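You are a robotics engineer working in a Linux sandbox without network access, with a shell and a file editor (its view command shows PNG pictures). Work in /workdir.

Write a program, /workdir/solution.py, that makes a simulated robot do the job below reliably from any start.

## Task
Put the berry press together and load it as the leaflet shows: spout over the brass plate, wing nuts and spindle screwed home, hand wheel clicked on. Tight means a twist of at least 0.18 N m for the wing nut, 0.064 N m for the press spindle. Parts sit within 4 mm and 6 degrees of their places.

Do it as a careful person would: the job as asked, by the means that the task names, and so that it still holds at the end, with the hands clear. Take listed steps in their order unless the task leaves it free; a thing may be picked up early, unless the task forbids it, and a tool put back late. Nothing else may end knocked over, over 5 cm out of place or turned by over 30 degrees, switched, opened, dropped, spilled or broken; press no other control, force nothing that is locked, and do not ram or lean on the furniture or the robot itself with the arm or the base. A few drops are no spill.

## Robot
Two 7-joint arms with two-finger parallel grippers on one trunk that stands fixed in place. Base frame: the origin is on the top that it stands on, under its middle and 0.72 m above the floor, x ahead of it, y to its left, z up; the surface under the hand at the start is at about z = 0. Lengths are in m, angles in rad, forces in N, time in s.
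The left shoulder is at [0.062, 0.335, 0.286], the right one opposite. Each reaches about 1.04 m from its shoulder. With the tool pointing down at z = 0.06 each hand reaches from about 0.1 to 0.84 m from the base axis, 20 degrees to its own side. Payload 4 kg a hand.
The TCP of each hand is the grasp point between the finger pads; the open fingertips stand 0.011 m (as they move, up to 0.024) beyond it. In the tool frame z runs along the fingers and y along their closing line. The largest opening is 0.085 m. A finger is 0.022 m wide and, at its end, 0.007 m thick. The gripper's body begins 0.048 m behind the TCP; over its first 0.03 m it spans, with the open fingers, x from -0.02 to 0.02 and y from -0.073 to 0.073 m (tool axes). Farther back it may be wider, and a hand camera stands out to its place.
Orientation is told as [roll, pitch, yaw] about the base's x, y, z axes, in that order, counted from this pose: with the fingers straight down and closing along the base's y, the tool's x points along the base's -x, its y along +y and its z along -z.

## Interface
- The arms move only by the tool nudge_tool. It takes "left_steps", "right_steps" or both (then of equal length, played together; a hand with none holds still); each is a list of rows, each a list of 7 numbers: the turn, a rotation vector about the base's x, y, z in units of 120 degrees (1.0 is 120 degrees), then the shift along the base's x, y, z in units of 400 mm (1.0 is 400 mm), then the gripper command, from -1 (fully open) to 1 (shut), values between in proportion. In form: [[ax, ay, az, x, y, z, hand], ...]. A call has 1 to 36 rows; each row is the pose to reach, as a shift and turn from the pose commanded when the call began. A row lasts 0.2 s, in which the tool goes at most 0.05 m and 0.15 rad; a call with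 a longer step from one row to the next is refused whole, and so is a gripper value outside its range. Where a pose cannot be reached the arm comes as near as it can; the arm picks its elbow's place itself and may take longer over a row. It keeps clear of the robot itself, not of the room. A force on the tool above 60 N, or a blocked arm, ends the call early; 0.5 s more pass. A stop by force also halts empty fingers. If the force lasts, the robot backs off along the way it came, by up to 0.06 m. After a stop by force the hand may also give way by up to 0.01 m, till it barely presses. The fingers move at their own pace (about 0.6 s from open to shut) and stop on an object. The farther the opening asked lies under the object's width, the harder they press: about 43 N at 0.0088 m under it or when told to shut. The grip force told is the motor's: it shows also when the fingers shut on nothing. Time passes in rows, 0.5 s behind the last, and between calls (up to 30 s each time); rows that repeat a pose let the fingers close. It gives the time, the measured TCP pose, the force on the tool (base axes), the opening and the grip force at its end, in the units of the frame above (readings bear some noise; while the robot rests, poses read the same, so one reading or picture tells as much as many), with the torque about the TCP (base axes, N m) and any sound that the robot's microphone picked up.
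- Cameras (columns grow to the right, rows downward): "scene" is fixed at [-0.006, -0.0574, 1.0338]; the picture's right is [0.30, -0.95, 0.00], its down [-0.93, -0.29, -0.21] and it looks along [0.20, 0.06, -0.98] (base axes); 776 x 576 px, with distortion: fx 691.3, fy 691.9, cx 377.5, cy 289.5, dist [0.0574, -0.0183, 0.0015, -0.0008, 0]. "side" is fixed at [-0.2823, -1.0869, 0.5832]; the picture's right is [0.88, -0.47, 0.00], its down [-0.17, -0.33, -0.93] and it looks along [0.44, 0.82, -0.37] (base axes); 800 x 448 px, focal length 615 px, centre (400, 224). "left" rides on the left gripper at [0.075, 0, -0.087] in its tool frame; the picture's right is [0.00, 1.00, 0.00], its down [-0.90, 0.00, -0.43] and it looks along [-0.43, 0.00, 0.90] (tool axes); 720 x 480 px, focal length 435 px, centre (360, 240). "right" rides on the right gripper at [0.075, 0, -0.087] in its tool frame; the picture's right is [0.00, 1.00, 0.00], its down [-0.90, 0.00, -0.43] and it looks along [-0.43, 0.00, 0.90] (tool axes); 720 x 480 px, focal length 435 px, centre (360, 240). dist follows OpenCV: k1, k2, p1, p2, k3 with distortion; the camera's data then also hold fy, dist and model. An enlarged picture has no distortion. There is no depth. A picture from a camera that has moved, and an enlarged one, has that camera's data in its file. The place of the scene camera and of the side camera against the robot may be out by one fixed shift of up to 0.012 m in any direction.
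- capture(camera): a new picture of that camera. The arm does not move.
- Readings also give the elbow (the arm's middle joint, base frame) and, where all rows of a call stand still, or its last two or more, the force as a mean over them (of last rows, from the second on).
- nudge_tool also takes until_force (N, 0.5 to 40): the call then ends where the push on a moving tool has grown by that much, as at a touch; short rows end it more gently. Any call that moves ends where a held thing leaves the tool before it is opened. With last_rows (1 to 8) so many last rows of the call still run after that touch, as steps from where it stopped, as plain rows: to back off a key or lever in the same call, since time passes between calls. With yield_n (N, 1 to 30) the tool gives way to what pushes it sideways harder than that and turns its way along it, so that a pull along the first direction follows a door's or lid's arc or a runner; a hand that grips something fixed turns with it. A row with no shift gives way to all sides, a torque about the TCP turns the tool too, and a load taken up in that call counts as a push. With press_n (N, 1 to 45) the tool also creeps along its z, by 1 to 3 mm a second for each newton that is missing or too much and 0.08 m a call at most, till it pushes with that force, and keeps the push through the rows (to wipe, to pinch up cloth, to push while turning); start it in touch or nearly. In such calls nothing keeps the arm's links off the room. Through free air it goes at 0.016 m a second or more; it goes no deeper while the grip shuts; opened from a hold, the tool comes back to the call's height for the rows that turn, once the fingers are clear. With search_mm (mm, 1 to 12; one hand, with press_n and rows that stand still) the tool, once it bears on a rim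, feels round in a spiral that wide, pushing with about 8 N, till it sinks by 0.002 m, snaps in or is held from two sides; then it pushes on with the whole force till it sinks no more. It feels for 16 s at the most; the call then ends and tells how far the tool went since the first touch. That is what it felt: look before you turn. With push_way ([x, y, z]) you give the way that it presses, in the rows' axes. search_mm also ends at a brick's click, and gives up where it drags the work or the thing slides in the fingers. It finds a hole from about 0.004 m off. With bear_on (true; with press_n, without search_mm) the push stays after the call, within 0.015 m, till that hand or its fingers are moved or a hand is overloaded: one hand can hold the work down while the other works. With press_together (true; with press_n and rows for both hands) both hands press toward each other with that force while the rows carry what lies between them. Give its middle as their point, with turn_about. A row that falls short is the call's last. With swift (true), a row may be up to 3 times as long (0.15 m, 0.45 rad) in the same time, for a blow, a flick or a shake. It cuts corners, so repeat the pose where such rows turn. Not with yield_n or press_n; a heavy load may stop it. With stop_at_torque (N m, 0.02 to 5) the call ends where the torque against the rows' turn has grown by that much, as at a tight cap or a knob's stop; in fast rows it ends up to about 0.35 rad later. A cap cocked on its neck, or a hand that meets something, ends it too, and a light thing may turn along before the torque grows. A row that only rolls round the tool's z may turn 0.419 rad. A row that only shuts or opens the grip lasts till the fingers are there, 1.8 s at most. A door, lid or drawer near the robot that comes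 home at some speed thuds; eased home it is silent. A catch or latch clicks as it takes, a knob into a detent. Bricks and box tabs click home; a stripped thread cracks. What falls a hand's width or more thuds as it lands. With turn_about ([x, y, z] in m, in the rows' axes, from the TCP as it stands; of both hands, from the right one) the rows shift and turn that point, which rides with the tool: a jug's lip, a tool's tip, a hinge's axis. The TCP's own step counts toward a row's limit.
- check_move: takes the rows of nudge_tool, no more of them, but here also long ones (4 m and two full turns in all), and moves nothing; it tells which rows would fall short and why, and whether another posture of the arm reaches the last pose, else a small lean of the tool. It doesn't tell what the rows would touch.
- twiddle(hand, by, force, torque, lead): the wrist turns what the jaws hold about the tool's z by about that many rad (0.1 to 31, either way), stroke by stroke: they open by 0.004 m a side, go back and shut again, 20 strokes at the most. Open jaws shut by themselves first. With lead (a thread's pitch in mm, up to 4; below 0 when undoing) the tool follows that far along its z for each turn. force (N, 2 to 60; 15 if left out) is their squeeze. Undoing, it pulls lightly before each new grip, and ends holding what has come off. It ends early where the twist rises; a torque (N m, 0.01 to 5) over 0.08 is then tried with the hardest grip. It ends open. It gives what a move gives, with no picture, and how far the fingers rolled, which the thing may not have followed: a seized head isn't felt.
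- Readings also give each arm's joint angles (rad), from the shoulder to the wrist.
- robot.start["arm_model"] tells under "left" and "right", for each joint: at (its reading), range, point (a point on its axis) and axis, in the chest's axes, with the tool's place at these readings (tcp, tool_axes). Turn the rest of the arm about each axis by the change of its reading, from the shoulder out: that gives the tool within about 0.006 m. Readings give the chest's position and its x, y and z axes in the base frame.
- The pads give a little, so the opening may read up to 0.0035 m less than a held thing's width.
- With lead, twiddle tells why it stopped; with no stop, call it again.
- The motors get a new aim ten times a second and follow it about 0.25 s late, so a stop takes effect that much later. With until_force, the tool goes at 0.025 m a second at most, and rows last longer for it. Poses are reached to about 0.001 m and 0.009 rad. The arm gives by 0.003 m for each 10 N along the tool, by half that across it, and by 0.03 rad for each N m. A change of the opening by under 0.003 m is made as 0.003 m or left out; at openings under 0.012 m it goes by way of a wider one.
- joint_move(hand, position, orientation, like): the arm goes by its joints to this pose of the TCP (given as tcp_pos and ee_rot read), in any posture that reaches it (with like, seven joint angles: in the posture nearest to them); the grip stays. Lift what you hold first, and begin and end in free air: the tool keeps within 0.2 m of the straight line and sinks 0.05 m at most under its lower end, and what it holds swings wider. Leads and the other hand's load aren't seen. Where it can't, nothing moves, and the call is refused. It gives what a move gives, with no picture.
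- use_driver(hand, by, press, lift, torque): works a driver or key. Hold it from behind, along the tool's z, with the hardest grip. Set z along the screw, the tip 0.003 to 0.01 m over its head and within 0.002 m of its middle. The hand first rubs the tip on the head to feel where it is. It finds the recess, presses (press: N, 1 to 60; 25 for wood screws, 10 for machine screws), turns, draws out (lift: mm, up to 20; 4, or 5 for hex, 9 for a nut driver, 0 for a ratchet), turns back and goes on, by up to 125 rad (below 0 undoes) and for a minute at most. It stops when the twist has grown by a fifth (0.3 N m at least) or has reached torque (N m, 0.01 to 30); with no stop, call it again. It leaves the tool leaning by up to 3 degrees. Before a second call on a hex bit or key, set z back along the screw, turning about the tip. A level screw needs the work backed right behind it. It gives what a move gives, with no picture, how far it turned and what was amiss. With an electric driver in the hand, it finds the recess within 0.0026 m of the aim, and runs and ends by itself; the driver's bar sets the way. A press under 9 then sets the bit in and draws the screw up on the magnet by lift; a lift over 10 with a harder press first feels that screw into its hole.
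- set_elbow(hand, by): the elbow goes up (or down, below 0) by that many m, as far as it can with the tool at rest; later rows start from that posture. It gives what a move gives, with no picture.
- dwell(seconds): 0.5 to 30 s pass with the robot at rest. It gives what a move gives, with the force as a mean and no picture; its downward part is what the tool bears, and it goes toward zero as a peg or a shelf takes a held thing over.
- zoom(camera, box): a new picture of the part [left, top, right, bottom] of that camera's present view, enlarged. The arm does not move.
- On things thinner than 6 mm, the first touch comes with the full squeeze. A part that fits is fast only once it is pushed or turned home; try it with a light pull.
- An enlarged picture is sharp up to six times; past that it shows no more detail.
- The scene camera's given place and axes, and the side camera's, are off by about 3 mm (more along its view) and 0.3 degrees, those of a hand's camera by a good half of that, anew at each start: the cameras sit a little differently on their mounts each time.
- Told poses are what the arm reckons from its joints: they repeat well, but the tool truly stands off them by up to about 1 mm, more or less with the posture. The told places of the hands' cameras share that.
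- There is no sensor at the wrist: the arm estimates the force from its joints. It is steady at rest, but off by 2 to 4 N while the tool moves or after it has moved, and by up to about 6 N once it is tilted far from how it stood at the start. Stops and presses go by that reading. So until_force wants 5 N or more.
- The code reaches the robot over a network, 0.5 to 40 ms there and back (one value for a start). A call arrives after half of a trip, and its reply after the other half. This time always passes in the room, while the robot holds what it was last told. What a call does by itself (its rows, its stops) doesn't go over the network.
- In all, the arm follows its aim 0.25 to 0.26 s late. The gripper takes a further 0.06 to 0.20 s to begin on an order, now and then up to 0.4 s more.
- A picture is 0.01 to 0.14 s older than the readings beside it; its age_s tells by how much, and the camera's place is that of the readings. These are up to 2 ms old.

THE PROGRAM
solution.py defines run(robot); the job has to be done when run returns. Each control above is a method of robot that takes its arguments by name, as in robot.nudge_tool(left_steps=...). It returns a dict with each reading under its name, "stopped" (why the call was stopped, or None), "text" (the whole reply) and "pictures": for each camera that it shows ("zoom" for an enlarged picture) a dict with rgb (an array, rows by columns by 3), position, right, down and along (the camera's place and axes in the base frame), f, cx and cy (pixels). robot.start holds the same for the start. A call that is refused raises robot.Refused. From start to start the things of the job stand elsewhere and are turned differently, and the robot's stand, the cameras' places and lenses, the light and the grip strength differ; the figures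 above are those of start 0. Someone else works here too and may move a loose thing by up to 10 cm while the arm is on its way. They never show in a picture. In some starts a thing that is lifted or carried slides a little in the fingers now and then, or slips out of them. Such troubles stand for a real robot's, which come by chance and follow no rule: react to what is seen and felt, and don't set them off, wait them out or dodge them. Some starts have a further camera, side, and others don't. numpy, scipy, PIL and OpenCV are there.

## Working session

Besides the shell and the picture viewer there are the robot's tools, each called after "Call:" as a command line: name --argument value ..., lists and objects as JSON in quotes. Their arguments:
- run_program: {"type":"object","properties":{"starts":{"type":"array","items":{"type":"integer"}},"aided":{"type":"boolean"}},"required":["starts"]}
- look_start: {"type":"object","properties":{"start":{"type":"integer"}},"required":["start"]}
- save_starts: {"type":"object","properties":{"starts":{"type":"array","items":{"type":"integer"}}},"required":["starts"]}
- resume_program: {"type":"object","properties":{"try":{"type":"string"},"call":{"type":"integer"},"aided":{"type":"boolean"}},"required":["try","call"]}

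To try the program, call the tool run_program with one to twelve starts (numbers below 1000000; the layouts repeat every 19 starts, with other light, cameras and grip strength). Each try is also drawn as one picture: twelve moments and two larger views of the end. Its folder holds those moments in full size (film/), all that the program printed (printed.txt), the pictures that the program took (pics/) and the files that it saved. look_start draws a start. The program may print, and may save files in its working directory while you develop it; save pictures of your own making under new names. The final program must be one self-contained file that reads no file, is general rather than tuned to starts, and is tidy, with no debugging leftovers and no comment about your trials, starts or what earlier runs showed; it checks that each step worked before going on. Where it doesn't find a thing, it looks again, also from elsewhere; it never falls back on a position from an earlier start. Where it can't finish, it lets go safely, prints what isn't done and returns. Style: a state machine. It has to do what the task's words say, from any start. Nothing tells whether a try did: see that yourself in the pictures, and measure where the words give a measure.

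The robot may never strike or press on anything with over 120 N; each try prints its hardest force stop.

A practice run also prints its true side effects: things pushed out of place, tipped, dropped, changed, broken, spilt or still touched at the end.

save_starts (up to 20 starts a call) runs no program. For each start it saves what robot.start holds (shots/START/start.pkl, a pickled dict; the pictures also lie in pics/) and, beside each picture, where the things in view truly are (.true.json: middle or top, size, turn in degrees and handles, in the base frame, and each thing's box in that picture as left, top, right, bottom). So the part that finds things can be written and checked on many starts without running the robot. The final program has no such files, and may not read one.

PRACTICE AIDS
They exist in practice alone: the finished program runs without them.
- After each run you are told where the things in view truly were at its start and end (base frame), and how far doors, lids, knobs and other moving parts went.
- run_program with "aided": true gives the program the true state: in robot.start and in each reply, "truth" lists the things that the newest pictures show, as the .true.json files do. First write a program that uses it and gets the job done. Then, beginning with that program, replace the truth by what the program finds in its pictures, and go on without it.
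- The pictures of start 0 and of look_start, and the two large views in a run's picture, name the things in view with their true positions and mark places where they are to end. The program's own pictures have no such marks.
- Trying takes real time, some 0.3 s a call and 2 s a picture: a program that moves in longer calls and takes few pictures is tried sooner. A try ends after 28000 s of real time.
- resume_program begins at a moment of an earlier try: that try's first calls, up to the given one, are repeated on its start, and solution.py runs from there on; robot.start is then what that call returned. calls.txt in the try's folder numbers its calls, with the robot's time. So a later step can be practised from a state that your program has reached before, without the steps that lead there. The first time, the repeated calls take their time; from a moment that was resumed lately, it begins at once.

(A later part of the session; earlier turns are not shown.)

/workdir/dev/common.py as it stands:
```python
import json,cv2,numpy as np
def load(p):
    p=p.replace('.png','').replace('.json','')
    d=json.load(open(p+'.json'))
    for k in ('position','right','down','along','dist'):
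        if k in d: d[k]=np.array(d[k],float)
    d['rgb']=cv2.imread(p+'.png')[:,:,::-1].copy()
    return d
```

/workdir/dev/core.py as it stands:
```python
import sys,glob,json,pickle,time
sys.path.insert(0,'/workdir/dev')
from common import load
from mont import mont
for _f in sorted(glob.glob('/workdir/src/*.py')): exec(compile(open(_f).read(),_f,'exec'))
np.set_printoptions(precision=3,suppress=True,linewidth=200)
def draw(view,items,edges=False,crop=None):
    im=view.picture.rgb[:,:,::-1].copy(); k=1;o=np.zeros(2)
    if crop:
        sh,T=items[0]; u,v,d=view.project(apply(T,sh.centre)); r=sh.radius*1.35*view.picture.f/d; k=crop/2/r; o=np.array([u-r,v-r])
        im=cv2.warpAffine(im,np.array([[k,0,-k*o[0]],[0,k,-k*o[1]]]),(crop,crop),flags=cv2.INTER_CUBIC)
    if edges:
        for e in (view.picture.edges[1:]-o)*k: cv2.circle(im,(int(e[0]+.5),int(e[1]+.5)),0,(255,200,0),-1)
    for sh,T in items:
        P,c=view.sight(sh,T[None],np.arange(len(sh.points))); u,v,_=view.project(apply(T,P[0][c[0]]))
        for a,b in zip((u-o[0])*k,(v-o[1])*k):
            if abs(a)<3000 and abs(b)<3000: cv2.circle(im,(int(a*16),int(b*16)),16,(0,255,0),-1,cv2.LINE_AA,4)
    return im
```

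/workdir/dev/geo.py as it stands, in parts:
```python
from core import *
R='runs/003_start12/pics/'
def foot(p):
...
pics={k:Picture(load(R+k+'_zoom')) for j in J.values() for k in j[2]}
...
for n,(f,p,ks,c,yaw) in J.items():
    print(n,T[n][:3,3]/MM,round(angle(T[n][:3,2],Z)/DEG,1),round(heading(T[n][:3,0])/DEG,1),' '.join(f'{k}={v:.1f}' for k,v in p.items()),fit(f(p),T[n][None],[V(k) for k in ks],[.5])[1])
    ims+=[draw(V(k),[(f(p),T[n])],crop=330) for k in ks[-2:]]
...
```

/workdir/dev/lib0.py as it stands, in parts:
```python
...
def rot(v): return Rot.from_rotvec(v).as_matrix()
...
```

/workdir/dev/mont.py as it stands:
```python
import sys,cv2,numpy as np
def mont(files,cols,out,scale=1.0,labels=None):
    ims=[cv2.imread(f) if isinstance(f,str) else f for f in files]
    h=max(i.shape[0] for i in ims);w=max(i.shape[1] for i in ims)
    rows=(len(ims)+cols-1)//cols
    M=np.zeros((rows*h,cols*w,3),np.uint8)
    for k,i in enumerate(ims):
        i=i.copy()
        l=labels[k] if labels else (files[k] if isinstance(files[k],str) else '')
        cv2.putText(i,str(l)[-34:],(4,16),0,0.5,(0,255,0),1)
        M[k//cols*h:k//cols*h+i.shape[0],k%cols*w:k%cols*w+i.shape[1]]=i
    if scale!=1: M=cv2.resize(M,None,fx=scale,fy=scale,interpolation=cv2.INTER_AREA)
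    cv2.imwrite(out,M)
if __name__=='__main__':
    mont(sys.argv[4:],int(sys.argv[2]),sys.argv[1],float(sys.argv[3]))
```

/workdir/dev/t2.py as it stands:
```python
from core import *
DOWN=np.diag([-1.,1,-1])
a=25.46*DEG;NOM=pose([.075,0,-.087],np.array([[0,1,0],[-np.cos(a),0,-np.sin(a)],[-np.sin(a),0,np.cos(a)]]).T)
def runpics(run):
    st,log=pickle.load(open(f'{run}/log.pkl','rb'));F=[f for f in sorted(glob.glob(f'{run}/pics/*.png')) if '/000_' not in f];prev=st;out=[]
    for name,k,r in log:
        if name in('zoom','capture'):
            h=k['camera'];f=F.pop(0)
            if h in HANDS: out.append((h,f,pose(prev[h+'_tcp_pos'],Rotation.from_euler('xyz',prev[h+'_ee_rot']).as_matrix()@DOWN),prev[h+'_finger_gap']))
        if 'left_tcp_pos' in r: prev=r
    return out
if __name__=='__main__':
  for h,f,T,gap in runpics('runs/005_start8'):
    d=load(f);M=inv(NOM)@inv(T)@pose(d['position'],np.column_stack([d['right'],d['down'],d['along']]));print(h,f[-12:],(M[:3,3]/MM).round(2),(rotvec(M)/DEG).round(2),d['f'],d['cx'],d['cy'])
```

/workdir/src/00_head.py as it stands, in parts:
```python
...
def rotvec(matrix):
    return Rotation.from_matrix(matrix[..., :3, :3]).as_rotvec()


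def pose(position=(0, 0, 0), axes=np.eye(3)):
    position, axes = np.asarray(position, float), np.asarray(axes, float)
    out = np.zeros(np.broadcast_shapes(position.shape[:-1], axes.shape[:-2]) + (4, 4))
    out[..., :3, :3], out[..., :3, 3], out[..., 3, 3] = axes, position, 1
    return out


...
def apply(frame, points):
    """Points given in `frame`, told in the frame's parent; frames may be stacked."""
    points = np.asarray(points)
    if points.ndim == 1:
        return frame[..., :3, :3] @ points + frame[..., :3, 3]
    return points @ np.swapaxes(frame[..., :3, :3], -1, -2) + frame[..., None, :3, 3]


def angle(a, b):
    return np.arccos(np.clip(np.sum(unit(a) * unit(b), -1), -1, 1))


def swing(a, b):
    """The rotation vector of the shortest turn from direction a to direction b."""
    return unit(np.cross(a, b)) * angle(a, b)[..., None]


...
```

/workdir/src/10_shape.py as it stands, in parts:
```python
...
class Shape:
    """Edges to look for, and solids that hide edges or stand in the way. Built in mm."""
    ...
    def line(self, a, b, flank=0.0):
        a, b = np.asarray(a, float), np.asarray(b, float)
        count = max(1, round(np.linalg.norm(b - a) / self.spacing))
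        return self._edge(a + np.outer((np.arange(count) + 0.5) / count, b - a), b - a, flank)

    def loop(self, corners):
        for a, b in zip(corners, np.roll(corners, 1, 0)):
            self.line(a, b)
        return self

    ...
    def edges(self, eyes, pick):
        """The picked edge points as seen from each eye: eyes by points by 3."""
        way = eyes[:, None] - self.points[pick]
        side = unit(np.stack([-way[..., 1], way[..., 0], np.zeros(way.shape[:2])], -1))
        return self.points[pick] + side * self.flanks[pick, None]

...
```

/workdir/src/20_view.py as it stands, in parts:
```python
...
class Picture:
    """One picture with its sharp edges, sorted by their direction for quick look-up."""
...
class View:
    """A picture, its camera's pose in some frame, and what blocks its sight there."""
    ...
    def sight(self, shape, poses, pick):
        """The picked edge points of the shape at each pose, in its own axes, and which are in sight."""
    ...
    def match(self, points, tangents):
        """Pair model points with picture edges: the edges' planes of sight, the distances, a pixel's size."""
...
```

```bash
cd /workdir; cat > dev/bundle.py <<'E'
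from core import *
def tw(d): return pose(d[3:],rot(d[:3]))
def bundle(models,objs,widths,nfix,free_below=1.2,loose=0,fix=None,prior=1e-4):
    """models: name->(f,params,fixedkeys); objs: list of dict(m=name,T=pose,obs=[(pic,cam,fixidx)],held=bool,arg=())"""
    fix=fix or [np.eye(4) for _ in range(nfix)]
    for o in objs: o.setdefault('d',[np.zeros(3) for _ in o['obs']])
    for width in widths:
        N=6*nfix;mi={}
        for n in models: mi[n]=N;N+=len(models[n][1])
        Np=N
        for o in objs: o['i']=N;N+=6+3*len(o['obs'])
        A=np.zeros((N,N));b=np.zeros(N);tot=cnt=0
        for o in objs:
            f,p,fx=models[o['m']];arg=o.get('arg',());sh=f(p,*arg);pick=np.arange(len(sh.points));T=o['T'];o['sh']=sh;o['sc']=[];o['views']=[]
            alts=[f({**p,k:p[k]+1e-4},*arg) for k in p] if width<free_below else []
            for n,(pic,cam,fi) in enumerate(o['obs']):
                v=View(pic,pose(o['d'][n])@cam@fix[fi],o.get('block',()));o['views'].append(v);L,cl=v.sight(sh,T[None],pick);P=apply(T,L[0]);pl,ap,px,shown=v.match(P,sh.tangents@T[:3,:3].T)
                w=(cl[0]&shown)/(1+(ap/np.maximum(width*MM,1.5*px))**2)**2; res=np.sum(pl*(P-v.eye),1);o['sc'].append(w.sum()/(cl[0]&shown).sum())
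                Jm=np.zeros((len(P),N));i=o['i']
                if not o.get('held'): Jm[:,i:i+3]=np.cross(P-T[:3,3],pl);Jm[:,i+3:i+6]=pl
                if loose and not o.get('held'):
                    s=slice(i+6+3*n,i+9+3*n);Jm[:,s]=-pl;A[s,s]+=np.eye(3)/loose;b[s]-=o['d'][n]/loose
                C=v.camera[:3,:3];h=6*fi;Jm[:,h:h+3]=-np.cross((P-v.eye)@C,pl@C);Jm[:,h+3:h+6]=-pl@C
                for j,(key,a) in enumerate(zip(p,alts)):
                    if key not in fx and len(a.points)==len(pick): Jm[:,mi[o['m']]+j]=np.sum(pl*((a.edges(apply(inv(T),v.eye)[None],pick)[0]-L[0])@T[:3,:3].T),1)/1e-7
                nz=np.flatnonzero(np.abs(Jm).sum(0));Jm=Jm[:,nz];A[np.ix_(nz,nz)]+=Jm.T@(Jm*w[:,None]);b[nz]-=Jm.T@(w*res)
        for h in range(nfix):
            W=prior*np.array([.3,.3,.3,1,1,.5]);s=slice(6*h,6*h+6);A[s,s]+=np.diag(W);b[s]-=W*np.r_[rotvec(fix[h]),fix[h][:3,3]]
        D=np.diag(A)*1e-6+1e-5;D[6*nfix:Np]+=.3
        d=np.linalg.solve(A+np.diag(D),b)
        for h in range(nfix): fix[h]=fix[h]@tw(d[6*h:6*h+6])
        for o in objs:
            i=o['i'];T=o['T'];o['T']=pose(T[:3,3]+d[i+3:i+6],rot(d[i:i+3])@T[:3,:3])
            for n in range(len(o['obs'])): o['d'][n]=o['d'][n]+d[i+6+3*n:i+9+3*n]
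        for n in models:
            for j,k in enumerate(models[n][1]): models[n][1][k]+=d[mi[n]+j]/MM
    return fix
E
sed -n '/^def foot/,/^pics=/p' dev/geo.py | head -n -1 > dev/geodefs.py; sed -i '1i from core import *' dev/geodefs.py
cat > dev/t.py <<'E'
from bundle import *
from t2 import runpics,NOM,DOWN
from geodefs import *
P=runpics('runs/005_start8');pics={f:Picture(load(f)) for h,f,T,g in P}
for al in (-1,0,.5,1,1.5,2):
    p=dict(h=13.3,ro=55.5,ri=52.0,rh=18.4,rh2=19.6,y=8.2,bx=32.1,b0=-61.6,b1=-49.4,bh=15,ex=84.5,ey=65.7,x=69.0,sh=111.4,pr=7.6,pr2=7.5,tr=3.1,top=138.5,sr=4.2)
    obs=[]
    for h,f,T,g in P:
        if 'zoom' in f and g>.08:
            M=inv(NOM)@inv(T)@pics[f].told;obs.append((pics[f],T@NOM@pose(al*M[:3,3],rot(al*rotvec(M))),HANDS.index(h)))
    o=dict(m='f',T=pose([.252,.048,0],rot(Z*42*DEG)),obs=obs)
    fix=bundle({'f':(foot,p,('bh','x'))},[o],[3,3,2,2,1.5,1.5,1,1,1,.5,.5,.5,.5,.5,.5,.5,.5],2,loose=1)
    print(al,np.mean(o['sc']).round(3),np.std(o['d'],0)/MM,o['T'][:3,3]/MM,rotvec(o['T'])/DEG,[(F[:3,3]/MM,rotvec(F)/DEG) for F in fix])
    if al==1: print(' '.join(f'{k}={v:.2f}' for k,v in p.items()))
E
OMP_NUM_THREADS=1 python3 dev/t.py
```

```text
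-1 0.751 [0.754 0.546 0.201] [251.261  48.021   7.629] [-0.078  0.125 42.313] [(array([-1.227,  1.801, -8.751]), array([-0.483,  0.207, -0.322])), (array([ 1.045,  1.469, -8.432]), array([-0.431,  0.217, -0.228]))]
0 0.754 [0.143 0.335 0.179] [251.215  47.639 -21.352] [-0.048  0.134 39.701] [(array([  2.897, -11.457,  17.417]), array([-0.423, -0.981,  1.999])), (array([  5.298, -11.706,  17.626]), array([-0.387, -0.985,  2.052]))]
0.5 0.752 [0.573 0.267 0.199] [251.231  47.476 -31.447] [-0.015  0.102 39.161] [(array([  3.83 , -16.199,  26.904]), array([-0.395, -1.248,  2.487])), (array([  6.165, -16.422,  26.92 ]), array([-0.378, -1.236,  2.518]))]
1 0.749 [1.013 0.258 0.134] [251.33   47.345 -37.65 ] [ 0.025  0.047 40.783] [(array([  1.091, -18.514,  32.081]), array([-0.283, -0.498,  1.082])), (array([  3.497, -18.528,  31.607]), array([-0.244, -0.5  ,  1.082]))]
h=13.30 ro=55.65 ri=51.84 rh=20.38 rh2=20.72 y=7.00 bx=32.27 b0=-63.00 b1=-50.69 bh=15.00 ex=85.57 ey=66.12 x=69.00 sh=112.57 pr=7.54 pr2=7.50 tr=3.07 top=139.64 sr=4.05
1.5 0.717 [1.479 0.259 0.288] [251.344  47.236 -42.136] [ 0.057  0.033 38.589] [(array([  4.663, -20.855,  36.761]), array([-0.303, -1.508,  3.034])), (array([  7.218, -20.527,  36.004]), array([-0.235, -1.557,  2.995]))]
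2 0.668 [1.647 0.485 0.653] [251.577  47.427 -58.075] [ 0.095  0.026 33.983] [(array([ 13.021, -27.711,  52.579]), array([-0.341, -3.686,  7.135])), (array([ 14.867, -27.856,  51.617]), array([-0.307, -3.725,  7.023]))]
```

```bash
cd /workdir; cat > dev/t.py <<'E'
from bundle import *
from t2 import runpics,NOM,DOWN
from geodefs import *
import copy
def tip(g): return 11+np.sqrt(57.5**2-(g/2-5.5)**2)-44
def pads(p,gap):
    s=Shape(1.);t=tip(gap)+p['t'];g=gap/2+p['g'];k=p['k']
    for sg in(-1,1):
        s.box((-10,10),(sg*g,sg*(g+6)),(t-35,t))
        s.loop([(p['x'],sg*(g+p['a']),t),(p['x'],sg*(g+p['b']),t),(p['x'],sg*(g+k+p['b']),t-p['l']),(p['x'],sg*(g+k+p['a']),t-p['l'])])
        s.line((9,sg*g,t),(-9,sg*g,t)).line((-p['x'],sg*g,t-2),(-p['x'],sg*(g+k),t-35))
    return s
P=runpics('runs/003_start12');P5=runpics('runs/005_start8');pics={f:Picture(load(f)) for h,f,T,g in P+P5}
rng=np.random.default_rng(0)
for al in (1,0):
    def ob(h,f,T,g,o=0):
        M=inv(NOM)@inv(T)@pics[f].told;return (pics[f],T@NOM@pose(al*M[:3,3],rot(al*rotvec(M))),HANDS.index(h)+o)
    O={x[1][-12:-9]:ob(*x) for x in P};models={};objs=[]
    for n,(f,p,ks,c,yaw) in copy.deepcopy(J).items():
        if n=='plate':p['z1']=10
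        if n=='pan':p.update(r0=50.7,z0=23,r1=49,z1=24,r2=47.4,z2=22.5,h0=20,h1=20,h2=9,a=8.6)
        sh=f(p);T0=pose(c,rot(Z*yaw*DEG) if n!='spindle' else rot(swing(Z,[-.72,.68,-.07])))
        H=T0@pose(sh.centre)@pose(rng.normal(0,.003,(100,3)),rot(rng.normal(0,.1,(100,3))))@pose(-sh.centre)
        H,sc=fit(sh,H,[View(*O[k][:2]) for k in ks],[6,5,4,3,2,2,1.5,1.5],120)
        models[n]=(f,p,('z0','bh'));objs.append(dict(m=n,T=H[sc.argmax()],obs=[O[k] for k in ks]))
    objs.append(dict(m='foot',T=pose([.252,.048,0],rot(Z*42*DEG)),obs=[ob(*x,2) for x in P5 if 'zoom' in x[1] and x[3]>.08]))
    fix=bundle(models,objs,[3,2,2,1.5,1.5,1,1,1,.5,.5,.5,.4,.4,.3,.3,.3],4,loose=.3,prior=.1)
    print(al,np.mean([np.mean(o['sc']) for o in objs]).round(3),np.std([d for o in objs for d in o['d']],0)/MM)
    for F in fix: print(F[:3,3]/MM,rotvec(F)/DEG)
    for o in objs:
        T=o['T'];print(o['m'],(apply(T,o['sh'].centre)/MM).round(1),round(T[2,3]/MM,1),round(angle(T[:3,2],Z)/DEG,1),np.round(o['sc'],2),' '.join(f'{k}={v:.1f}' for k,v in models[o['m']][1].items()) if al==0 else '')
def padfit(pic,gap,F):
    p=dict(t=0,x=10.5,a=1.2,b=6.5,l=36.5,g=0,k=0);o=dict(m='p',T=np.eye(4),held=True,arg=(gap/MM,),obs=[(pic,NOM@F,0)])
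    f=bundle({'p':(pads,p,())},[o],[1,1,1,.5,.5,.5,.3,.3,.2,.2,.2],1,prior=3)[0]
    print(gap,np.round(o['sc'],2),' '.join(f'{k}={v:.2f}' for k,v in p.items()),f[:3,3]/MM,rotvec(f)/DEG)
for h,f,T,g in P5:
    if 'zoom' not in f or g<.08: padfit(pics[f],g,fix[2+HANDS.index(h)])
for i,h in enumerate(HANDS): padfit(Picture(load(f'shots/12/pics/000_{h}')),.0852,fix[i])
E
OMP_NUM_THREADS=1 python3 dev/t.py
```

```text
1 0.721 [0.396 0.263 0.209]
[ 0.656 -2.526  7.105] [-0.007 -0.004  0.156]
[-1.774 -1.054  2.276] [-0.109 -0.05   0.08 ]
[-0.677  0.234  0.696] [-0.234  0.023  0.05 ]
[0.807 0.629 0.399] [-0.205  0.087  0.01 ]
foot [280.5 -23.1  68.9] -0.1 0.1 [0.78 0.65 0.66] 
pan [431.4 180.2  22.1] 10.1 0.3 [0.67 0.62 0.56] 
strainer [259.  162.8  16.7] 10.2 0.3 [0.92 0.81] 
cage [214.5 318.7  36.7] 7.5 13.1 [0.59 0.71] 
wheel [501.  325.8  17.3] 9.8 0.3 [0.94 0.84] 
pouch [ 175.3 -222.9   16.3] -1.7 1.6 [0.35 0.3 ] 
plate [ 166.1 -412.8   11.4] 0.2 0.3 [0.9  0.83] 
block [ 186.  -304.8   10.6] 0.1 0.5 [0.85 0.83] 
yoke [ 341.5 -293.9   19.7] 10.9 1.1 [0.65 0.89] 
nut [ 390.8 -208.5   19. ] 9.6 0.4 [0.8  0.87 0.8 ] 
spindle [ 350.3 -166.6   14.5] 15.9 92.4 [0.48 0.53] 
holder [ 431.7 -369.4   23.6] 9.8 0.5 [0.81 0.9 ] 
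foot [251.4  47.3  74.2] 5.2 0.1 [0.82 0.77 0.63 0.39 0.65 0.72 0.79 0.63] 
0 0.735 [0.093 0.222 0.139]
[ 1.18  -3.099  5.163] [-0.215 -0.028  0.083]
[-0.255 -1.448  4.468] [-0.122 -0.298  0.09 ]
[-0.533  0.231  0.519] [-0.242  0.01   0.017]
[1.461 0.118 0.112] [-0.205  0.077  0.01 ]
foot [280.7 -23.3  69.6] 0.6 0.2 [0.75 0.63 0.71] h=13.3 ro=54.5 ri=50.9 rh=20.4 rh2=20.9 y=7.0 bx=31.8 b0=-61.5 b1=-49.4 bh=14.5 ex=83.9 ey=65.0 x=67.5 sh=111.2 pr=7.4 pr2=7.5 tr=3.0 top=137.7 sr=4.0
pan [431.4 179.7  21.5] 9.5 0.2 [0.67 0.69 0.62] r0=49.8 z0=23.0 r1=48.6 z1=24.8 r2=46.4 z2=23.4 r3=46.5 z3=3.2 r4=49.8 z4=1.6 a=8.4 b=6.3 h0=20.8 h1=20.6 e=74.1 e2=74.5 h2=9.8
strainer [258.7 161.9  16.3] 9.8 0.3 [0.92 0.77] r0=45.0 z0=4.0 r1=26.5 z1=13.8 r2=28.0 z2=12.4 r3=45.4 z3=0.3 r4=28.1 z4=4.0
cage [214.  317.7  36.4] 7.2 13.0 [0.65 0.72] r0=34.7 z0=60.0 r1=29.7 z1=60.0 r2=35.6 z2=53.3 r3=35.6 z3=45.4 r4=35.5 z4=16.1 r5=35.5 z5=8.2 r6=34.9 z6=1.8 w0=35.0
wheel [500.9 325.3  16.4] 8.9 0.3 [0.94 0.86] r0=28.2 z0=10.5 r1=26.3 z1=12.4 r2=22.3 z2=12.4 r3=28.3 z3=2.7 r4=10.7 z4=15.4 w0=28.5
pouch [ 176.9 -223.5   16.2] -1.8 1.3 [0.35 0.31] r0=25.9 z0=31.0 r1=24.6 z1=3.0 r2=24.0 z2=35.0 w0=26.2
plate [ 167.2 -413.4   10.9] -0.4 0.3 [0.9  0.82] r0=5.4 z0=24.0 r1=28.0 z1=10.3 r2=28.1 z2=0.6 r3=6.8 z3=22.5 w0=28.3 w1=6.8
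block [ 187.3 -305.3    9.6] -0.9 0.3 [0.86 0.84] r0=8.7 z0=22.3 r1=15.5 z1=22.1 r2=16.6 z2=21.2 r3=16.4 z3=15.6 r4=16.1 z4=0.1 w0=16.6
yoke [ 342.7 -294.3   18.9] 10.2 1.5 [0.78 0.89] r0=11.9 z0=17.3 r1=6.6 z1=16.6 r2=7.0 z2=17.1 r3=11.9 z3=17.1 h=11.3 l=81.5 b=13.7 hr=4.8 x=67.2
nut [ 391.7 -209.    19. ] 9.6 0.2 [0.83 0.89 0.8 ] r0=7.8 z0=9.5 r1=4.2 z1=9.5 r2=4.8 z2=10.1 r3=7.7 z3=0.7 w0=7.8 t=1.8 x0=8.1 h0=2.3 x1=11.5 h1=3.4 x2=17.4 h2=9.9 x3=17.4 h3=17.4 x4=13.1 h4=18.7 x5=6.6 h5=10.8
spindle [ 351.5 -166.9   13.9] 15.4 92.5 [0.47 0.54] r0=13.6 z0=43.0 r1=13.4 z1=54.8 r2=3.9 z2=0.3 r3=3.4 z3=67.4 w0=5.7 w1=13.7 w2=4.8
holder [ 432.7 -369.8   22.8] 9.0 0.5 [0.78 0.89] r0=13.7 z0=27.5 r1=6.7 z1=27.5 r2=7.3 z2=28.1 r3=13.6 z3=0.2 w0=13.7
foot [251.5  47.6  73.1] 4.1 0.1 [0.82 0.78 0.7  0.72 0.66 0.71 0.77 0.64] h=13.3 ro=54.5 ri=50.9 rh=20.4 rh2=20.9 y=7.0 bx=31.8 b0=-61.5 b1=-49.4 bh=14.5 ex=83.9 ey=65.0 x=67.5 sh=111.2 pr=7.4 pr2=7.5 tr=3.0 top=137.7 sr=4.0
0.0851 [0.84] t=-0.57 x=10.75 a=1.53 b=6.49 l=36.50 g=-0.76 k=0.00 [-0.117  0.002  0.002] [ 0.001 -0.001  0.005]
0.0297 [0.89] t=-1.04 x=10.77 a=1.50 b=6.45 l=36.50 g=-0.25 k=0.00 [-0.078 -0.022 -0.021] [ 0.001 -0.002  0.002]
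0.0297 [0.87] t=-1.02 x=10.79 a=1.53 b=6.45 l=36.50 g=-0.28 k=0.00 [-0.079 -0.001 -0.001] [ 0.    -0.002  0.002]
0.0851 [0.85] t=-0.19 x=10.76 a=1.29 b=6.37 l=36.50 g=-0.67 k=0.00 [-0.226  0.055  0.053] [-0.001 -0.003  0.005]
0.0297 [0.85] t=-0.44 x=10.61 a=1.39 b=6.52 l=36.50 g=-0.22 k=0.00 [-0.201 -0.02  -0.016] [ 0.002 -0.003  0.003]
0.0297 [0.86] t=-0.49 x=10.70 a=1.49 b=6.48 l=36.50 g=-0.28 k=0.00 [-0.197 -0.004 -0.003] [ 0.001 -0.002  0.003]
0.0852 [0.86] t=3.90 x=9.53 a=2.95 b=8.12 l=36.50 g=-1.07 k=0.00 [-0.126  0.013  0.011] [ 0.001 -0.004 -0.002]
0.0852 [0.86] t=3.44 x=9.53 a=2.89 b=8.06 l=36.50 g=-1.35 k=0.00 [0.346 0.004 0.   ] [ 0.     0.009 -0.007]
```

```bash
cd /workdir; python3 - <<'E'
s=open('dev/t.py').read()
s=s.replace("for al in (1,0):","for al in (0,):")
s=s.replace("models[n]=(f,p,('z0','bh'))","models[n]=(f,p,('z0','bh')+{'strainer':('r0',),'plate':('r1',),'yoke':('l','b'),'block':('r2','r0'),'wheel':('r0',)}.get(n,()))")
s=s.replace("    fix=bundle(models,objs,[3,2,2,1.5,1.5,1,1,1,.5,.5,.5,.4,.4,.3,.3,.3],4,loose=.3,prior=.1)","""    for k in('open','p30'): models[k]=(pads,dict(t=-.5,x=10.8,a=1.4,b=6.5,l=37.2,g=-.3,k=0),())
    for x in P5:
        if 'zoom' not in x[1] or x[3]<.08: objs.append(dict(m='open' if x[3]>.08 else 'p30',T=np.eye(4),held=True,arg=(x[3]/MM,),obs=[(pics[x[1]],NOM,2+HANDS.index(x[0]))]))
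    fix=[np.eye(4)]*4
    for i,h in enumerate(HANDS):
        pic=Picture(load(f'shots/12/pics/000_{h}'));objs.append(dict(m='open',T=np.eye(4),held=True,arg=(85.2,),obs=[(pic,NOM,i)]))
        H,sc=fit(pads(models['open'][1],85.2),pose(rng.normal(0,.002,(30,3))),[View(pic,NOM)],[3,2,1.5,1,1,.5,.5,.3],free=(0,0,0,1,1,1));fix[i]=inv(NOM)@inv(H[sc.argmax()])@NOM
    fix=bundle(models,objs,[3,2,2,1.5,1.5,1,1,1,.5,.5,.5,.4,.4,.3,.3,.3,.3,.3,.3,.3],4,loose=.1,prior=.03,fix=fix)""")
s=s[:s.index('def padfit')]
s+="""
mont([draw(v,[(o['sh'],o['T'])],crop=480,edges=True) for o in objs if o['m'] in('pan','nut','spindle') for v in o['views']],4,'view/a.png')
"""
open('dev/t.py','w').write(s)
E
OMP_NUM_THREADS=1 python3 dev/t.py | uniq | cut -c1-260
```

```text
0 0.785 [0.095 0.177 0.079]
[ 1.111 -1.692 -1.219] [-0.201 -0.049  0.095]
[ 0.144 -0.274 -2.589] [-0.113 -0.297  0.121]
[-0.739 -0.871 -1.762] [-0.235  0.022  0.106]
[ 1.514 -1.168 -1.912] [-0.218  0.053  0.098]
foot [280.1 -23.6  68.3] -0.7 0.2 [0.74 0.64 0.7 ] h=13.3 ro=55.7 ri=52.0 rh=20.6 rh2=21.1 y=7.1 bx=32.4 b0=-62.9 b1=-50.5 bh=14.5 ex=85.7 ey=66.4 x=69.0 sh=113.4 pr=7.5 pr2=7.6 tr=3.1 top=140.4 sr=4.1
pan [431.3 179.3  22.8] 10.9 0.5 [0.65 0.68 0.61] r0=50.8 z0=23.0 r1=48.9 z1=24.6 r2=47.4 z2=22.9 r3=47.6 z3=2.6 r4=51.1 z4=1.0 a=8.6 b=6.4 h0=20.5 h1=20.5 e=75.9 e2=76.3 h2=9.8
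strainer [258.3 161.9  17.1] 10.6 0.3 [0.86 0.74] r0=46.0 z0=4.0 r1=27.2 z1=14.0 r2=28.7 z2=12.6 r3=46.3 z3=0.1 r4=28.7 z4=4.0
cage [213.4 318.   37.5] 8.3 13.0 [0.64 0.7 ] r0=35.7 z0=60.0 r1=30.5 z1=60.0 r2=36.6 z2=53.1 r3=36.6 z3=45.0 r4=36.6 z4=15.1 r5=36.6 z5=7.1 r6=36.0 z6=0.4 w0=36.6
wheel [500.6 324.9  16.9] 9.4 0.2 [0.86 0.84] r0=29.0 z0=10.5 r1=27.0 z1=12.5 r2=22.9 z2=12.5 r3=29.3 z3=2.8 r4=11.0 z4=15.5 w0=29.1
pouch [ 176.8 -223.8   16.7] -1.3 1.0 [0.34 0.37] r0=26.6 z0=31.0 r1=25.3 z1=2.4 r2=24.7 z2=35.2 w0=26.8
plate [ 166.6 -413.7   10.9] -0.4 0.1 [0.84 0.81] r0=5.6 z0=24.0 r1=29.0 z1=9.9 r2=28.2 z2=-0.6 r3=7.0 z3=22.4 w0=29.1 w1=7.0
block [ 187.1 -305.7   10.1] -0.4 0.3 [0.82 0.83] r0=9.0 z0=22.3 r1=16.0 z1=22.1 r2=17.0 z2=21.1 r3=17.0 z3=15.5 r4=16.9 z4=-0.2 w0=17.0
yoke [ 342.1 -294.5   18.6] 9.8 1.0 [0.7  0.84] r0=12.4 z0=17.3 r1=6.7 z1=17.1 r2=7.1 z2=17.7 r3=12.2 z3=17.6 h=11.6 l=84.0 b=14.0 hr=5.0 x=69.3
nut [ 391.3 -209.2   19.4] 9.9 0.1 [0.78 0.87 0.79] r0=8.0 z0=9.5 r1=4.3 z1=9.5 r2=5.0 z2=10.1 r3=8.0 z3=0.6 w0=8.0 t=1.9 x0=8.3 h0=2.2 x1=11.6 h1=3.2 x2=17.8 h2=9.8 x3=17.9 h3=17.5 x4=13.5 h4=19.0 x5=6.9 h5=10.7
spindle [ 350.8 -166.9   13.8] 15.2 92.3 [0.55 0.53] r0=14.0 z0=43.0 r1=13.7 z1=55.1 r2=4.2 z2=-0.4 r3=3.4 z3=67.5 w0=5.9 w1=14.1 w2=4.8
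holder [ 432.  -369.8   23.3] 9.5 0.4 [0.77 0.89] r0=14.1 z0=27.5 r1=6.9 z1=27.5 r2=7.5 z2=28.1 r3=14.1 z3=-0.4 w0=14.1
foot [251.5  47.7  67.7] -1.3 0.1 [0.81 0.79 0.73 0.74 0.68 0.75 0.77 0.65] h=13.3 ro=55.7 ri=52.0 rh=20.6 rh2=21.1 y=7.1 bx=32.4 b0=-62.9 b1=-50.5 bh=14.5 ex=85.7 ey=66.4 x=69.0 sh=113.4 pr=7.5 pr2=7.6 tr=3.1 top=140.4 sr=4.1
open [ 0.  0. -6.] 0.0 0.0 [0.83] t=0.5 x=10.8 a=1.7 b=6.9 l=37.0 g=0.3 k=0.1
p30 [0.  0.  5.3] 0.0 0.0 [0.95] t=-1.0 x=9.9 a=2.0 b=7.2 l=34.5 g=-0.1 k=0.1
open [ 0.  0. -6.] 0.0 0.0 [0.84] t=0.5 x=10.8 a=1.7 b=6.9 l=37.0 g=0.3 k=0.1
p30 [0.  0.  5.3] 0.0 0.0 [0.91] t=-1.0 x=9.9 a=2.0 b=7.2 l=34.5 g=-0.1 k=0.1
p30 [0.  0.  5.3] 0.0 0.0 [0.96] t=-1.0 x=9.9 a=2.0 b=7.2 l=34.5 g=-0.1 k=0.1
open [ 0.   0.  -6.1] 0.0 0.0 [0.87] t=0.5 x=10.8 a=1.7 b=6.9 l=37.0 g=0.3 k=0.1
open [ 0.   0.  -6.1] 0.0 0.0 [0.83] t=0.5 x=10.8 a=1.7 b=6.9 l=37.0 g=0.3 k=0.1
```

View /workdir/view/a.png

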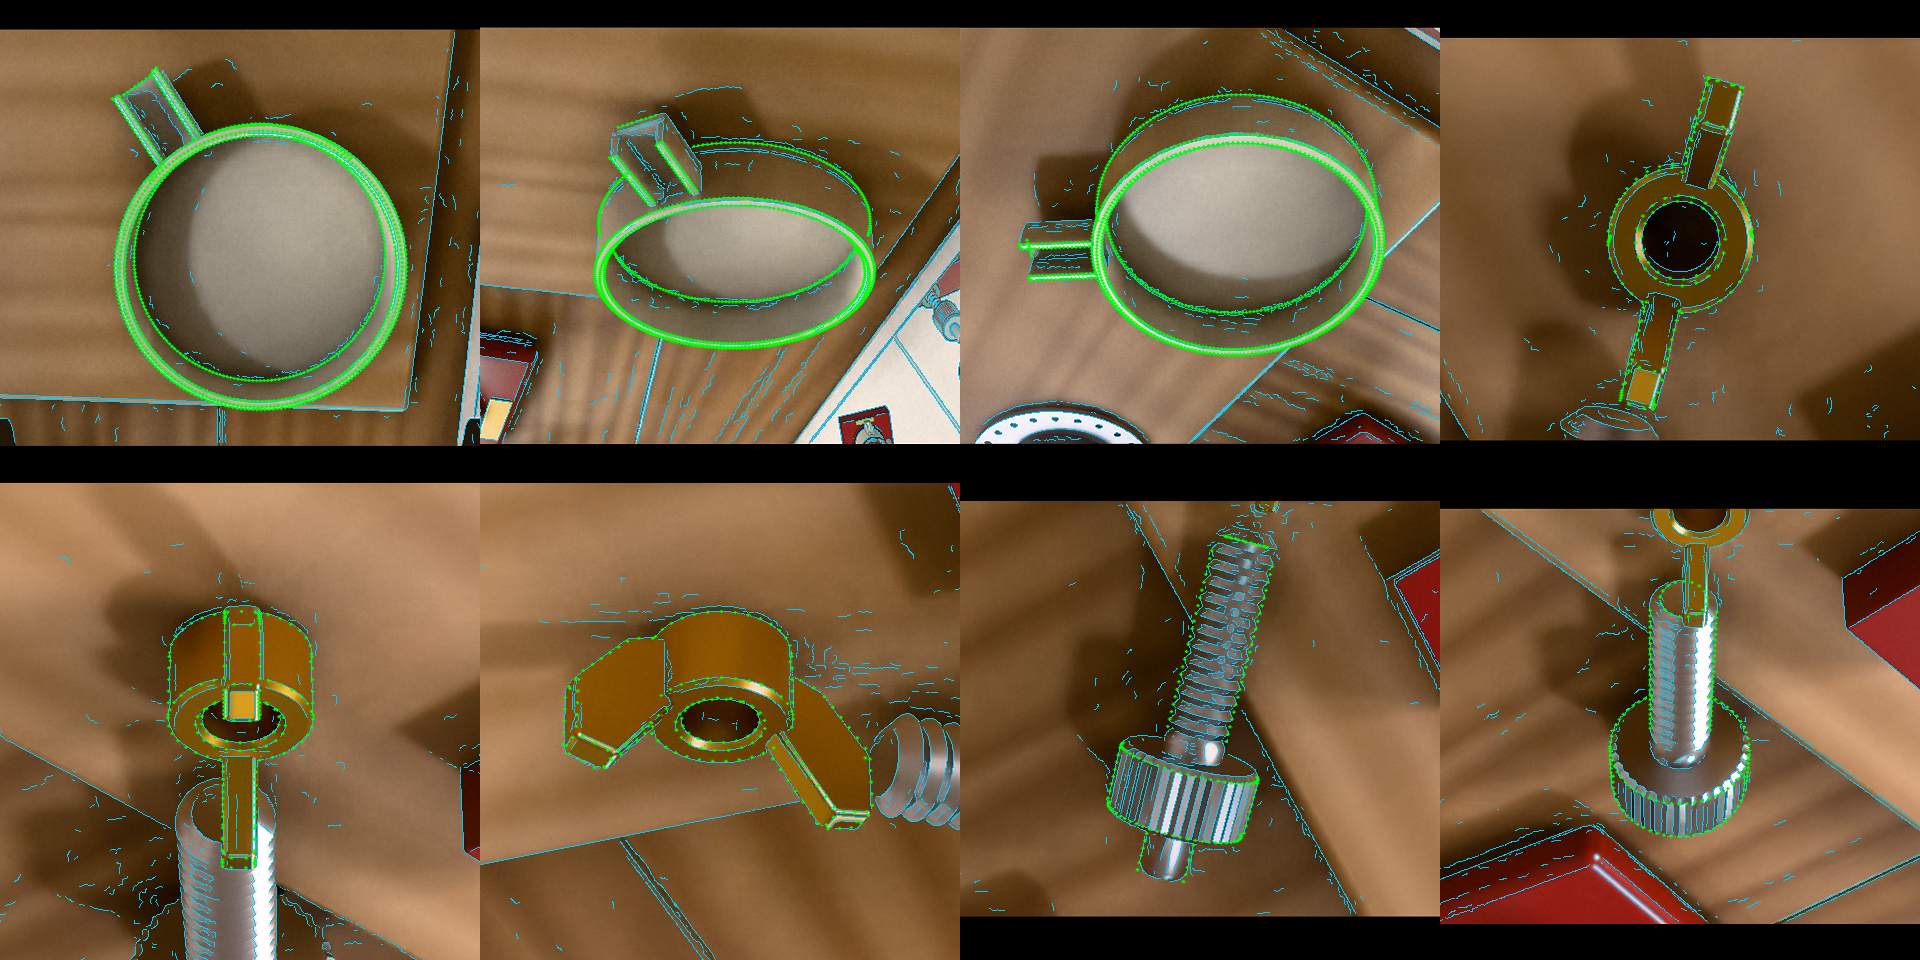

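```bash
cd /workdir; python3 - <<'E'
s=open('dev/t.py').read()
a=s.index("        s.loop([(p['x']");b=s.index("    return s\nP=")
s=s[:a]+"""        r=p['r']
        for y in (p['a'],p['b']): s.line((11,sg*(g+y),t-4),(11,sg*(g+k+y),t-37))
        s.line((11-.14*r,sg*(g+.5),t-.48*r),(11-.14*r,sg*(g+6.5),t-.48*r)).line((11,sg*(g+1.5),t-37.5),(11,sg*(g+6.5),t-37.5))
        s.line((7,sg*g,t),(-7,sg*g,t)).line((-11,sg*g,t-4),(-11,sg*(g+k),t-35))
"""+s[b:]
s=s.replace("dict(t=-.5,x=10.8,a=1.4,b=6.5,l=37.2,g=-.3,k=0)","dict(t=1,r=3,a=1.5,b=6.5,g=0,k=0)").replace("s=Shape(1.);t=tip","s=Shape(.5);t=tip")
s=s.replace("if n=='plate'","if n=='foot':p.update(bh=13.3,y=7,rh=19.4,rh2=19.9,b0=-62.9,b1=-50.5,sh=112,h=12.5)\n        if n=='plate'")
s=s[:s.index('mont([')]
s+="""
sh=pads(models['open'][1],85.2);O=[]
for s in range(20):
    for h in HANDS:
        v=View(Picture(load(f'shots/{s}/pics/000_{h}')),NOM)
        H,sc=fit(sh,pose(rng.normal(0,.002,(30,3))),[v],[3,2,1.5,1,1,.5,.5,.3],free=(0,0,0,1,1,1))
        H,sc=fit(sh,H[[sc.argmax()]],[v],[.5,.5,.3,.3,.3,.2,.2,.2,.2,.2]);M=inv(NOM)@inv(H[0])@NOM;O.append(np.r_[M[:3,3]/MM,rotvec(M)/DEG,sc])
        if s in(8,12):print(s,h,O[-1])
print(np.mean(O,0),np.std(O,0),np.min(O,0))
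"""
open('dev/t.py','w').write(s)
E
sed -i 's/,13.5)$/,12.3)/' dev/geodefs.py; OMP_NUM_THREADS=1 python3 dev/t.py | uniq | cut -c1-260
```

```text
0 0.806 [0.095 0.171 0.08 ]
[ 0.956 -1.662 -1.351] [-0.199 -0.012  0.009]
[-0.091 -0.352 -2.576] [-0.125 -0.234  0.008]
[-0.731 -0.887 -1.839] [-0.233  0.02   0.115]
[ 1.519 -1.191 -1.934] [-0.217  0.051  0.111]
foot [280.1 -23.6  69.5] 0.5 0.2 [0.74 0.63 0.7 ] h=12.5 ro=55.8 ri=52.0 rh=19.5 rh2=19.9 y=7.1 bx=32.4 b0=-63.0 b1=-50.5 bh=13.3 ex=85.8 ey=66.4 x=69.0 sh=112.3 pr=7.6 pr2=7.6 tr=3.1 top=139.2 sr=4.1
pan [431.2 179.3  22.9] 11.0 0.4 [0.63 0.7  0.65] r0=50.8 z0=23.0 r1=49.1 z1=24.5 r2=47.5 z2=22.8 r3=47.6 z3=2.7 r4=51.1 z4=0.7 a=8.6 b=6.4 h0=20.3 h1=20.2 e=75.9 e2=76.4 h2=9.6
strainer [258.3 161.9  17.2] 10.7 0.3 [0.86 0.73] r0=46.0 z0=4.0 r1=27.2 z1=14.0 r2=28.7 z2=12.6 r3=46.3 z3=0.1 r4=28.7 z4=4.0
cage [213.3 318.   37.6] 8.3 13.0 [0.64 0.7 ] r0=35.7 z0=60.0 r1=30.5 z1=60.0 r2=36.6 z2=53.1 r3=36.6 z3=45.0 r4=36.6 z4=15.1 r5=36.6 z5=7.1 r6=36.0 z6=0.4 w0=36.6
wheel [500.6 324.9  17. ] 9.5 0.2 [0.86 0.84] r0=29.0 z0=10.5 r1=27.0 z1=12.5 r2=22.9 z2=12.5 r3=29.3 z3=2.8 r4=11.0 z4=15.5 w0=29.2
pouch [ 176.8 -224.    16.9] -1.1 1.0 [0.33 0.38] r0=26.5 z0=31.0 r1=25.2 z1=2.2 r2=24.8 z2=34.9 w0=27.0
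plate [ 166.6 -413.7   10.9] -0.4 0.1 [0.84 0.81] r0=5.6 z0=24.0 r1=29.0 z1=9.9 r2=28.2 z2=-0.6 r3=7.0 z3=22.4 w0=29.1 w1=7.0
block [ 187.2 -305.7   10.1] -0.4 0.3 [0.82 0.84] r0=9.0 z0=22.3 r1=16.0 z1=22.1 r2=17.0 z2=21.1 r3=17.1 z3=15.6 r4=16.9 z4=-0.2 w0=17.0
yoke [ 342.  -294.6   18.4] 9.7 1.3 [0.77 0.87] r0=12.7 z0=17.3 r1=6.6 z1=17.1 r2=7.4 z2=17.8 r3=12.0 z3=17.7 h=11.6 l=84.0 b=14.0 hr=5.0 x=69.5
nut [ 391.3 -209.2   19.4] 9.9 0.2 [0.77 0.87 0.81] r0=8.0 z0=9.5 r1=4.3 z1=9.5 r2=5.0 z2=10.1 r3=8.0 z3=0.6 w0=8.0 t=1.8 x0=8.3 h0=2.2 x1=11.7 h1=3.3 x2=17.8 h2=9.9 x3=17.9 h3=17.6 x4=13.4 h4=19.0 x5=6.9 h5=11.0
spindle [ 350.8 -166.9   13.8] 15.2 92.2 [0.55 0.53] r0=14.0 z0=43.0 r1=13.8 z1=55.1 r2=4.1 z2=-0.4 r3=3.5 z3=67.6 w0=5.9 w1=14.1 w2=4.8
holder [ 432.  -369.8   23.3] 9.5 0.3 [0.77 0.89] r0=14.1 z0=27.5 r1=6.9 z1=27.5 r2=7.6 z2=28.1 r3=14.1 z3=-0.4 w0=14.1
foot [251.4  47.7  68.7] -0.3 0.1 [0.81 0.79 0.73 0.75 0.68 0.75 0.76 0.65] h=12.5 ro=55.8 ri=52.0 rh=19.5 rh2=19.9 y=7.1 bx=32.4 b0=-63.0 b1=-50.5 bh=13.3 ex=85.8 ey=66.4 x=69.0 sh=112.3 pr=7.6 pr2=7.6 tr=3.1 top=139.2 sr=4.1
open [ 0.   0.  -5.8] 0.0 0.0 [0.92] t=0.8 r=4.9 a=1.5 b=6.7 g=0.4 k=0.1
p30 [0. 0. 7.] 0.0 0.0 [0.96] t=0.8 r=5.0 a=1.5 b=6.6 g=0.1 k=0.0
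open [ 0.   0.  -5.8] 0.0 0.0 [0.92] t=0.8 r=4.9 a=1.5 b=6.7 g=0.4 k=0.1
p30 [0. 0. 7.] 0.0 0.0 [0.92] t=0.8 r=5.0 a=1.5 b=6.6 g=0.1 k=0.0
p30 [0. 0. 7.] 0.0 0.0 [0.96] t=0.8 r=5.0 a=1.5 b=6.6 g=0.1 k=0.0
open [ 0.   0.  -5.8] 0.0 0.0 [0.94] t=0.8 r=4.9 a=1.5 b=6.7 g=0.4 k=0.1
open [ 0.   0.  -5.8] 0.0 0.0 [0.93] t=0.8 r=4.9 a=1.5 b=6.7 g=0.4 k=0.1
8 left [-0.83  -0.758 -1.94  -0.168  0.088  0.123  0.872]
8 right [ 1.293 -1.173 -2.168 -0.216  0.142  0.045  0.898]
12 left [ 0.894 -1.616 -1.443 -0.187  0.019  0.007  0.943]
12 right [-0.617 -0.602 -2.409 -0.248 -0.028 -0.1    0.949]
[-0.309 -0.73  -0.478 -0.189  0.025  0.012  0.928] [1.024 1.028 2.108 0.093 0.13  0.121 0.025] [-2.089 -3.524 -6.603 -0.428 -0.299 -0.212  0.851]
```

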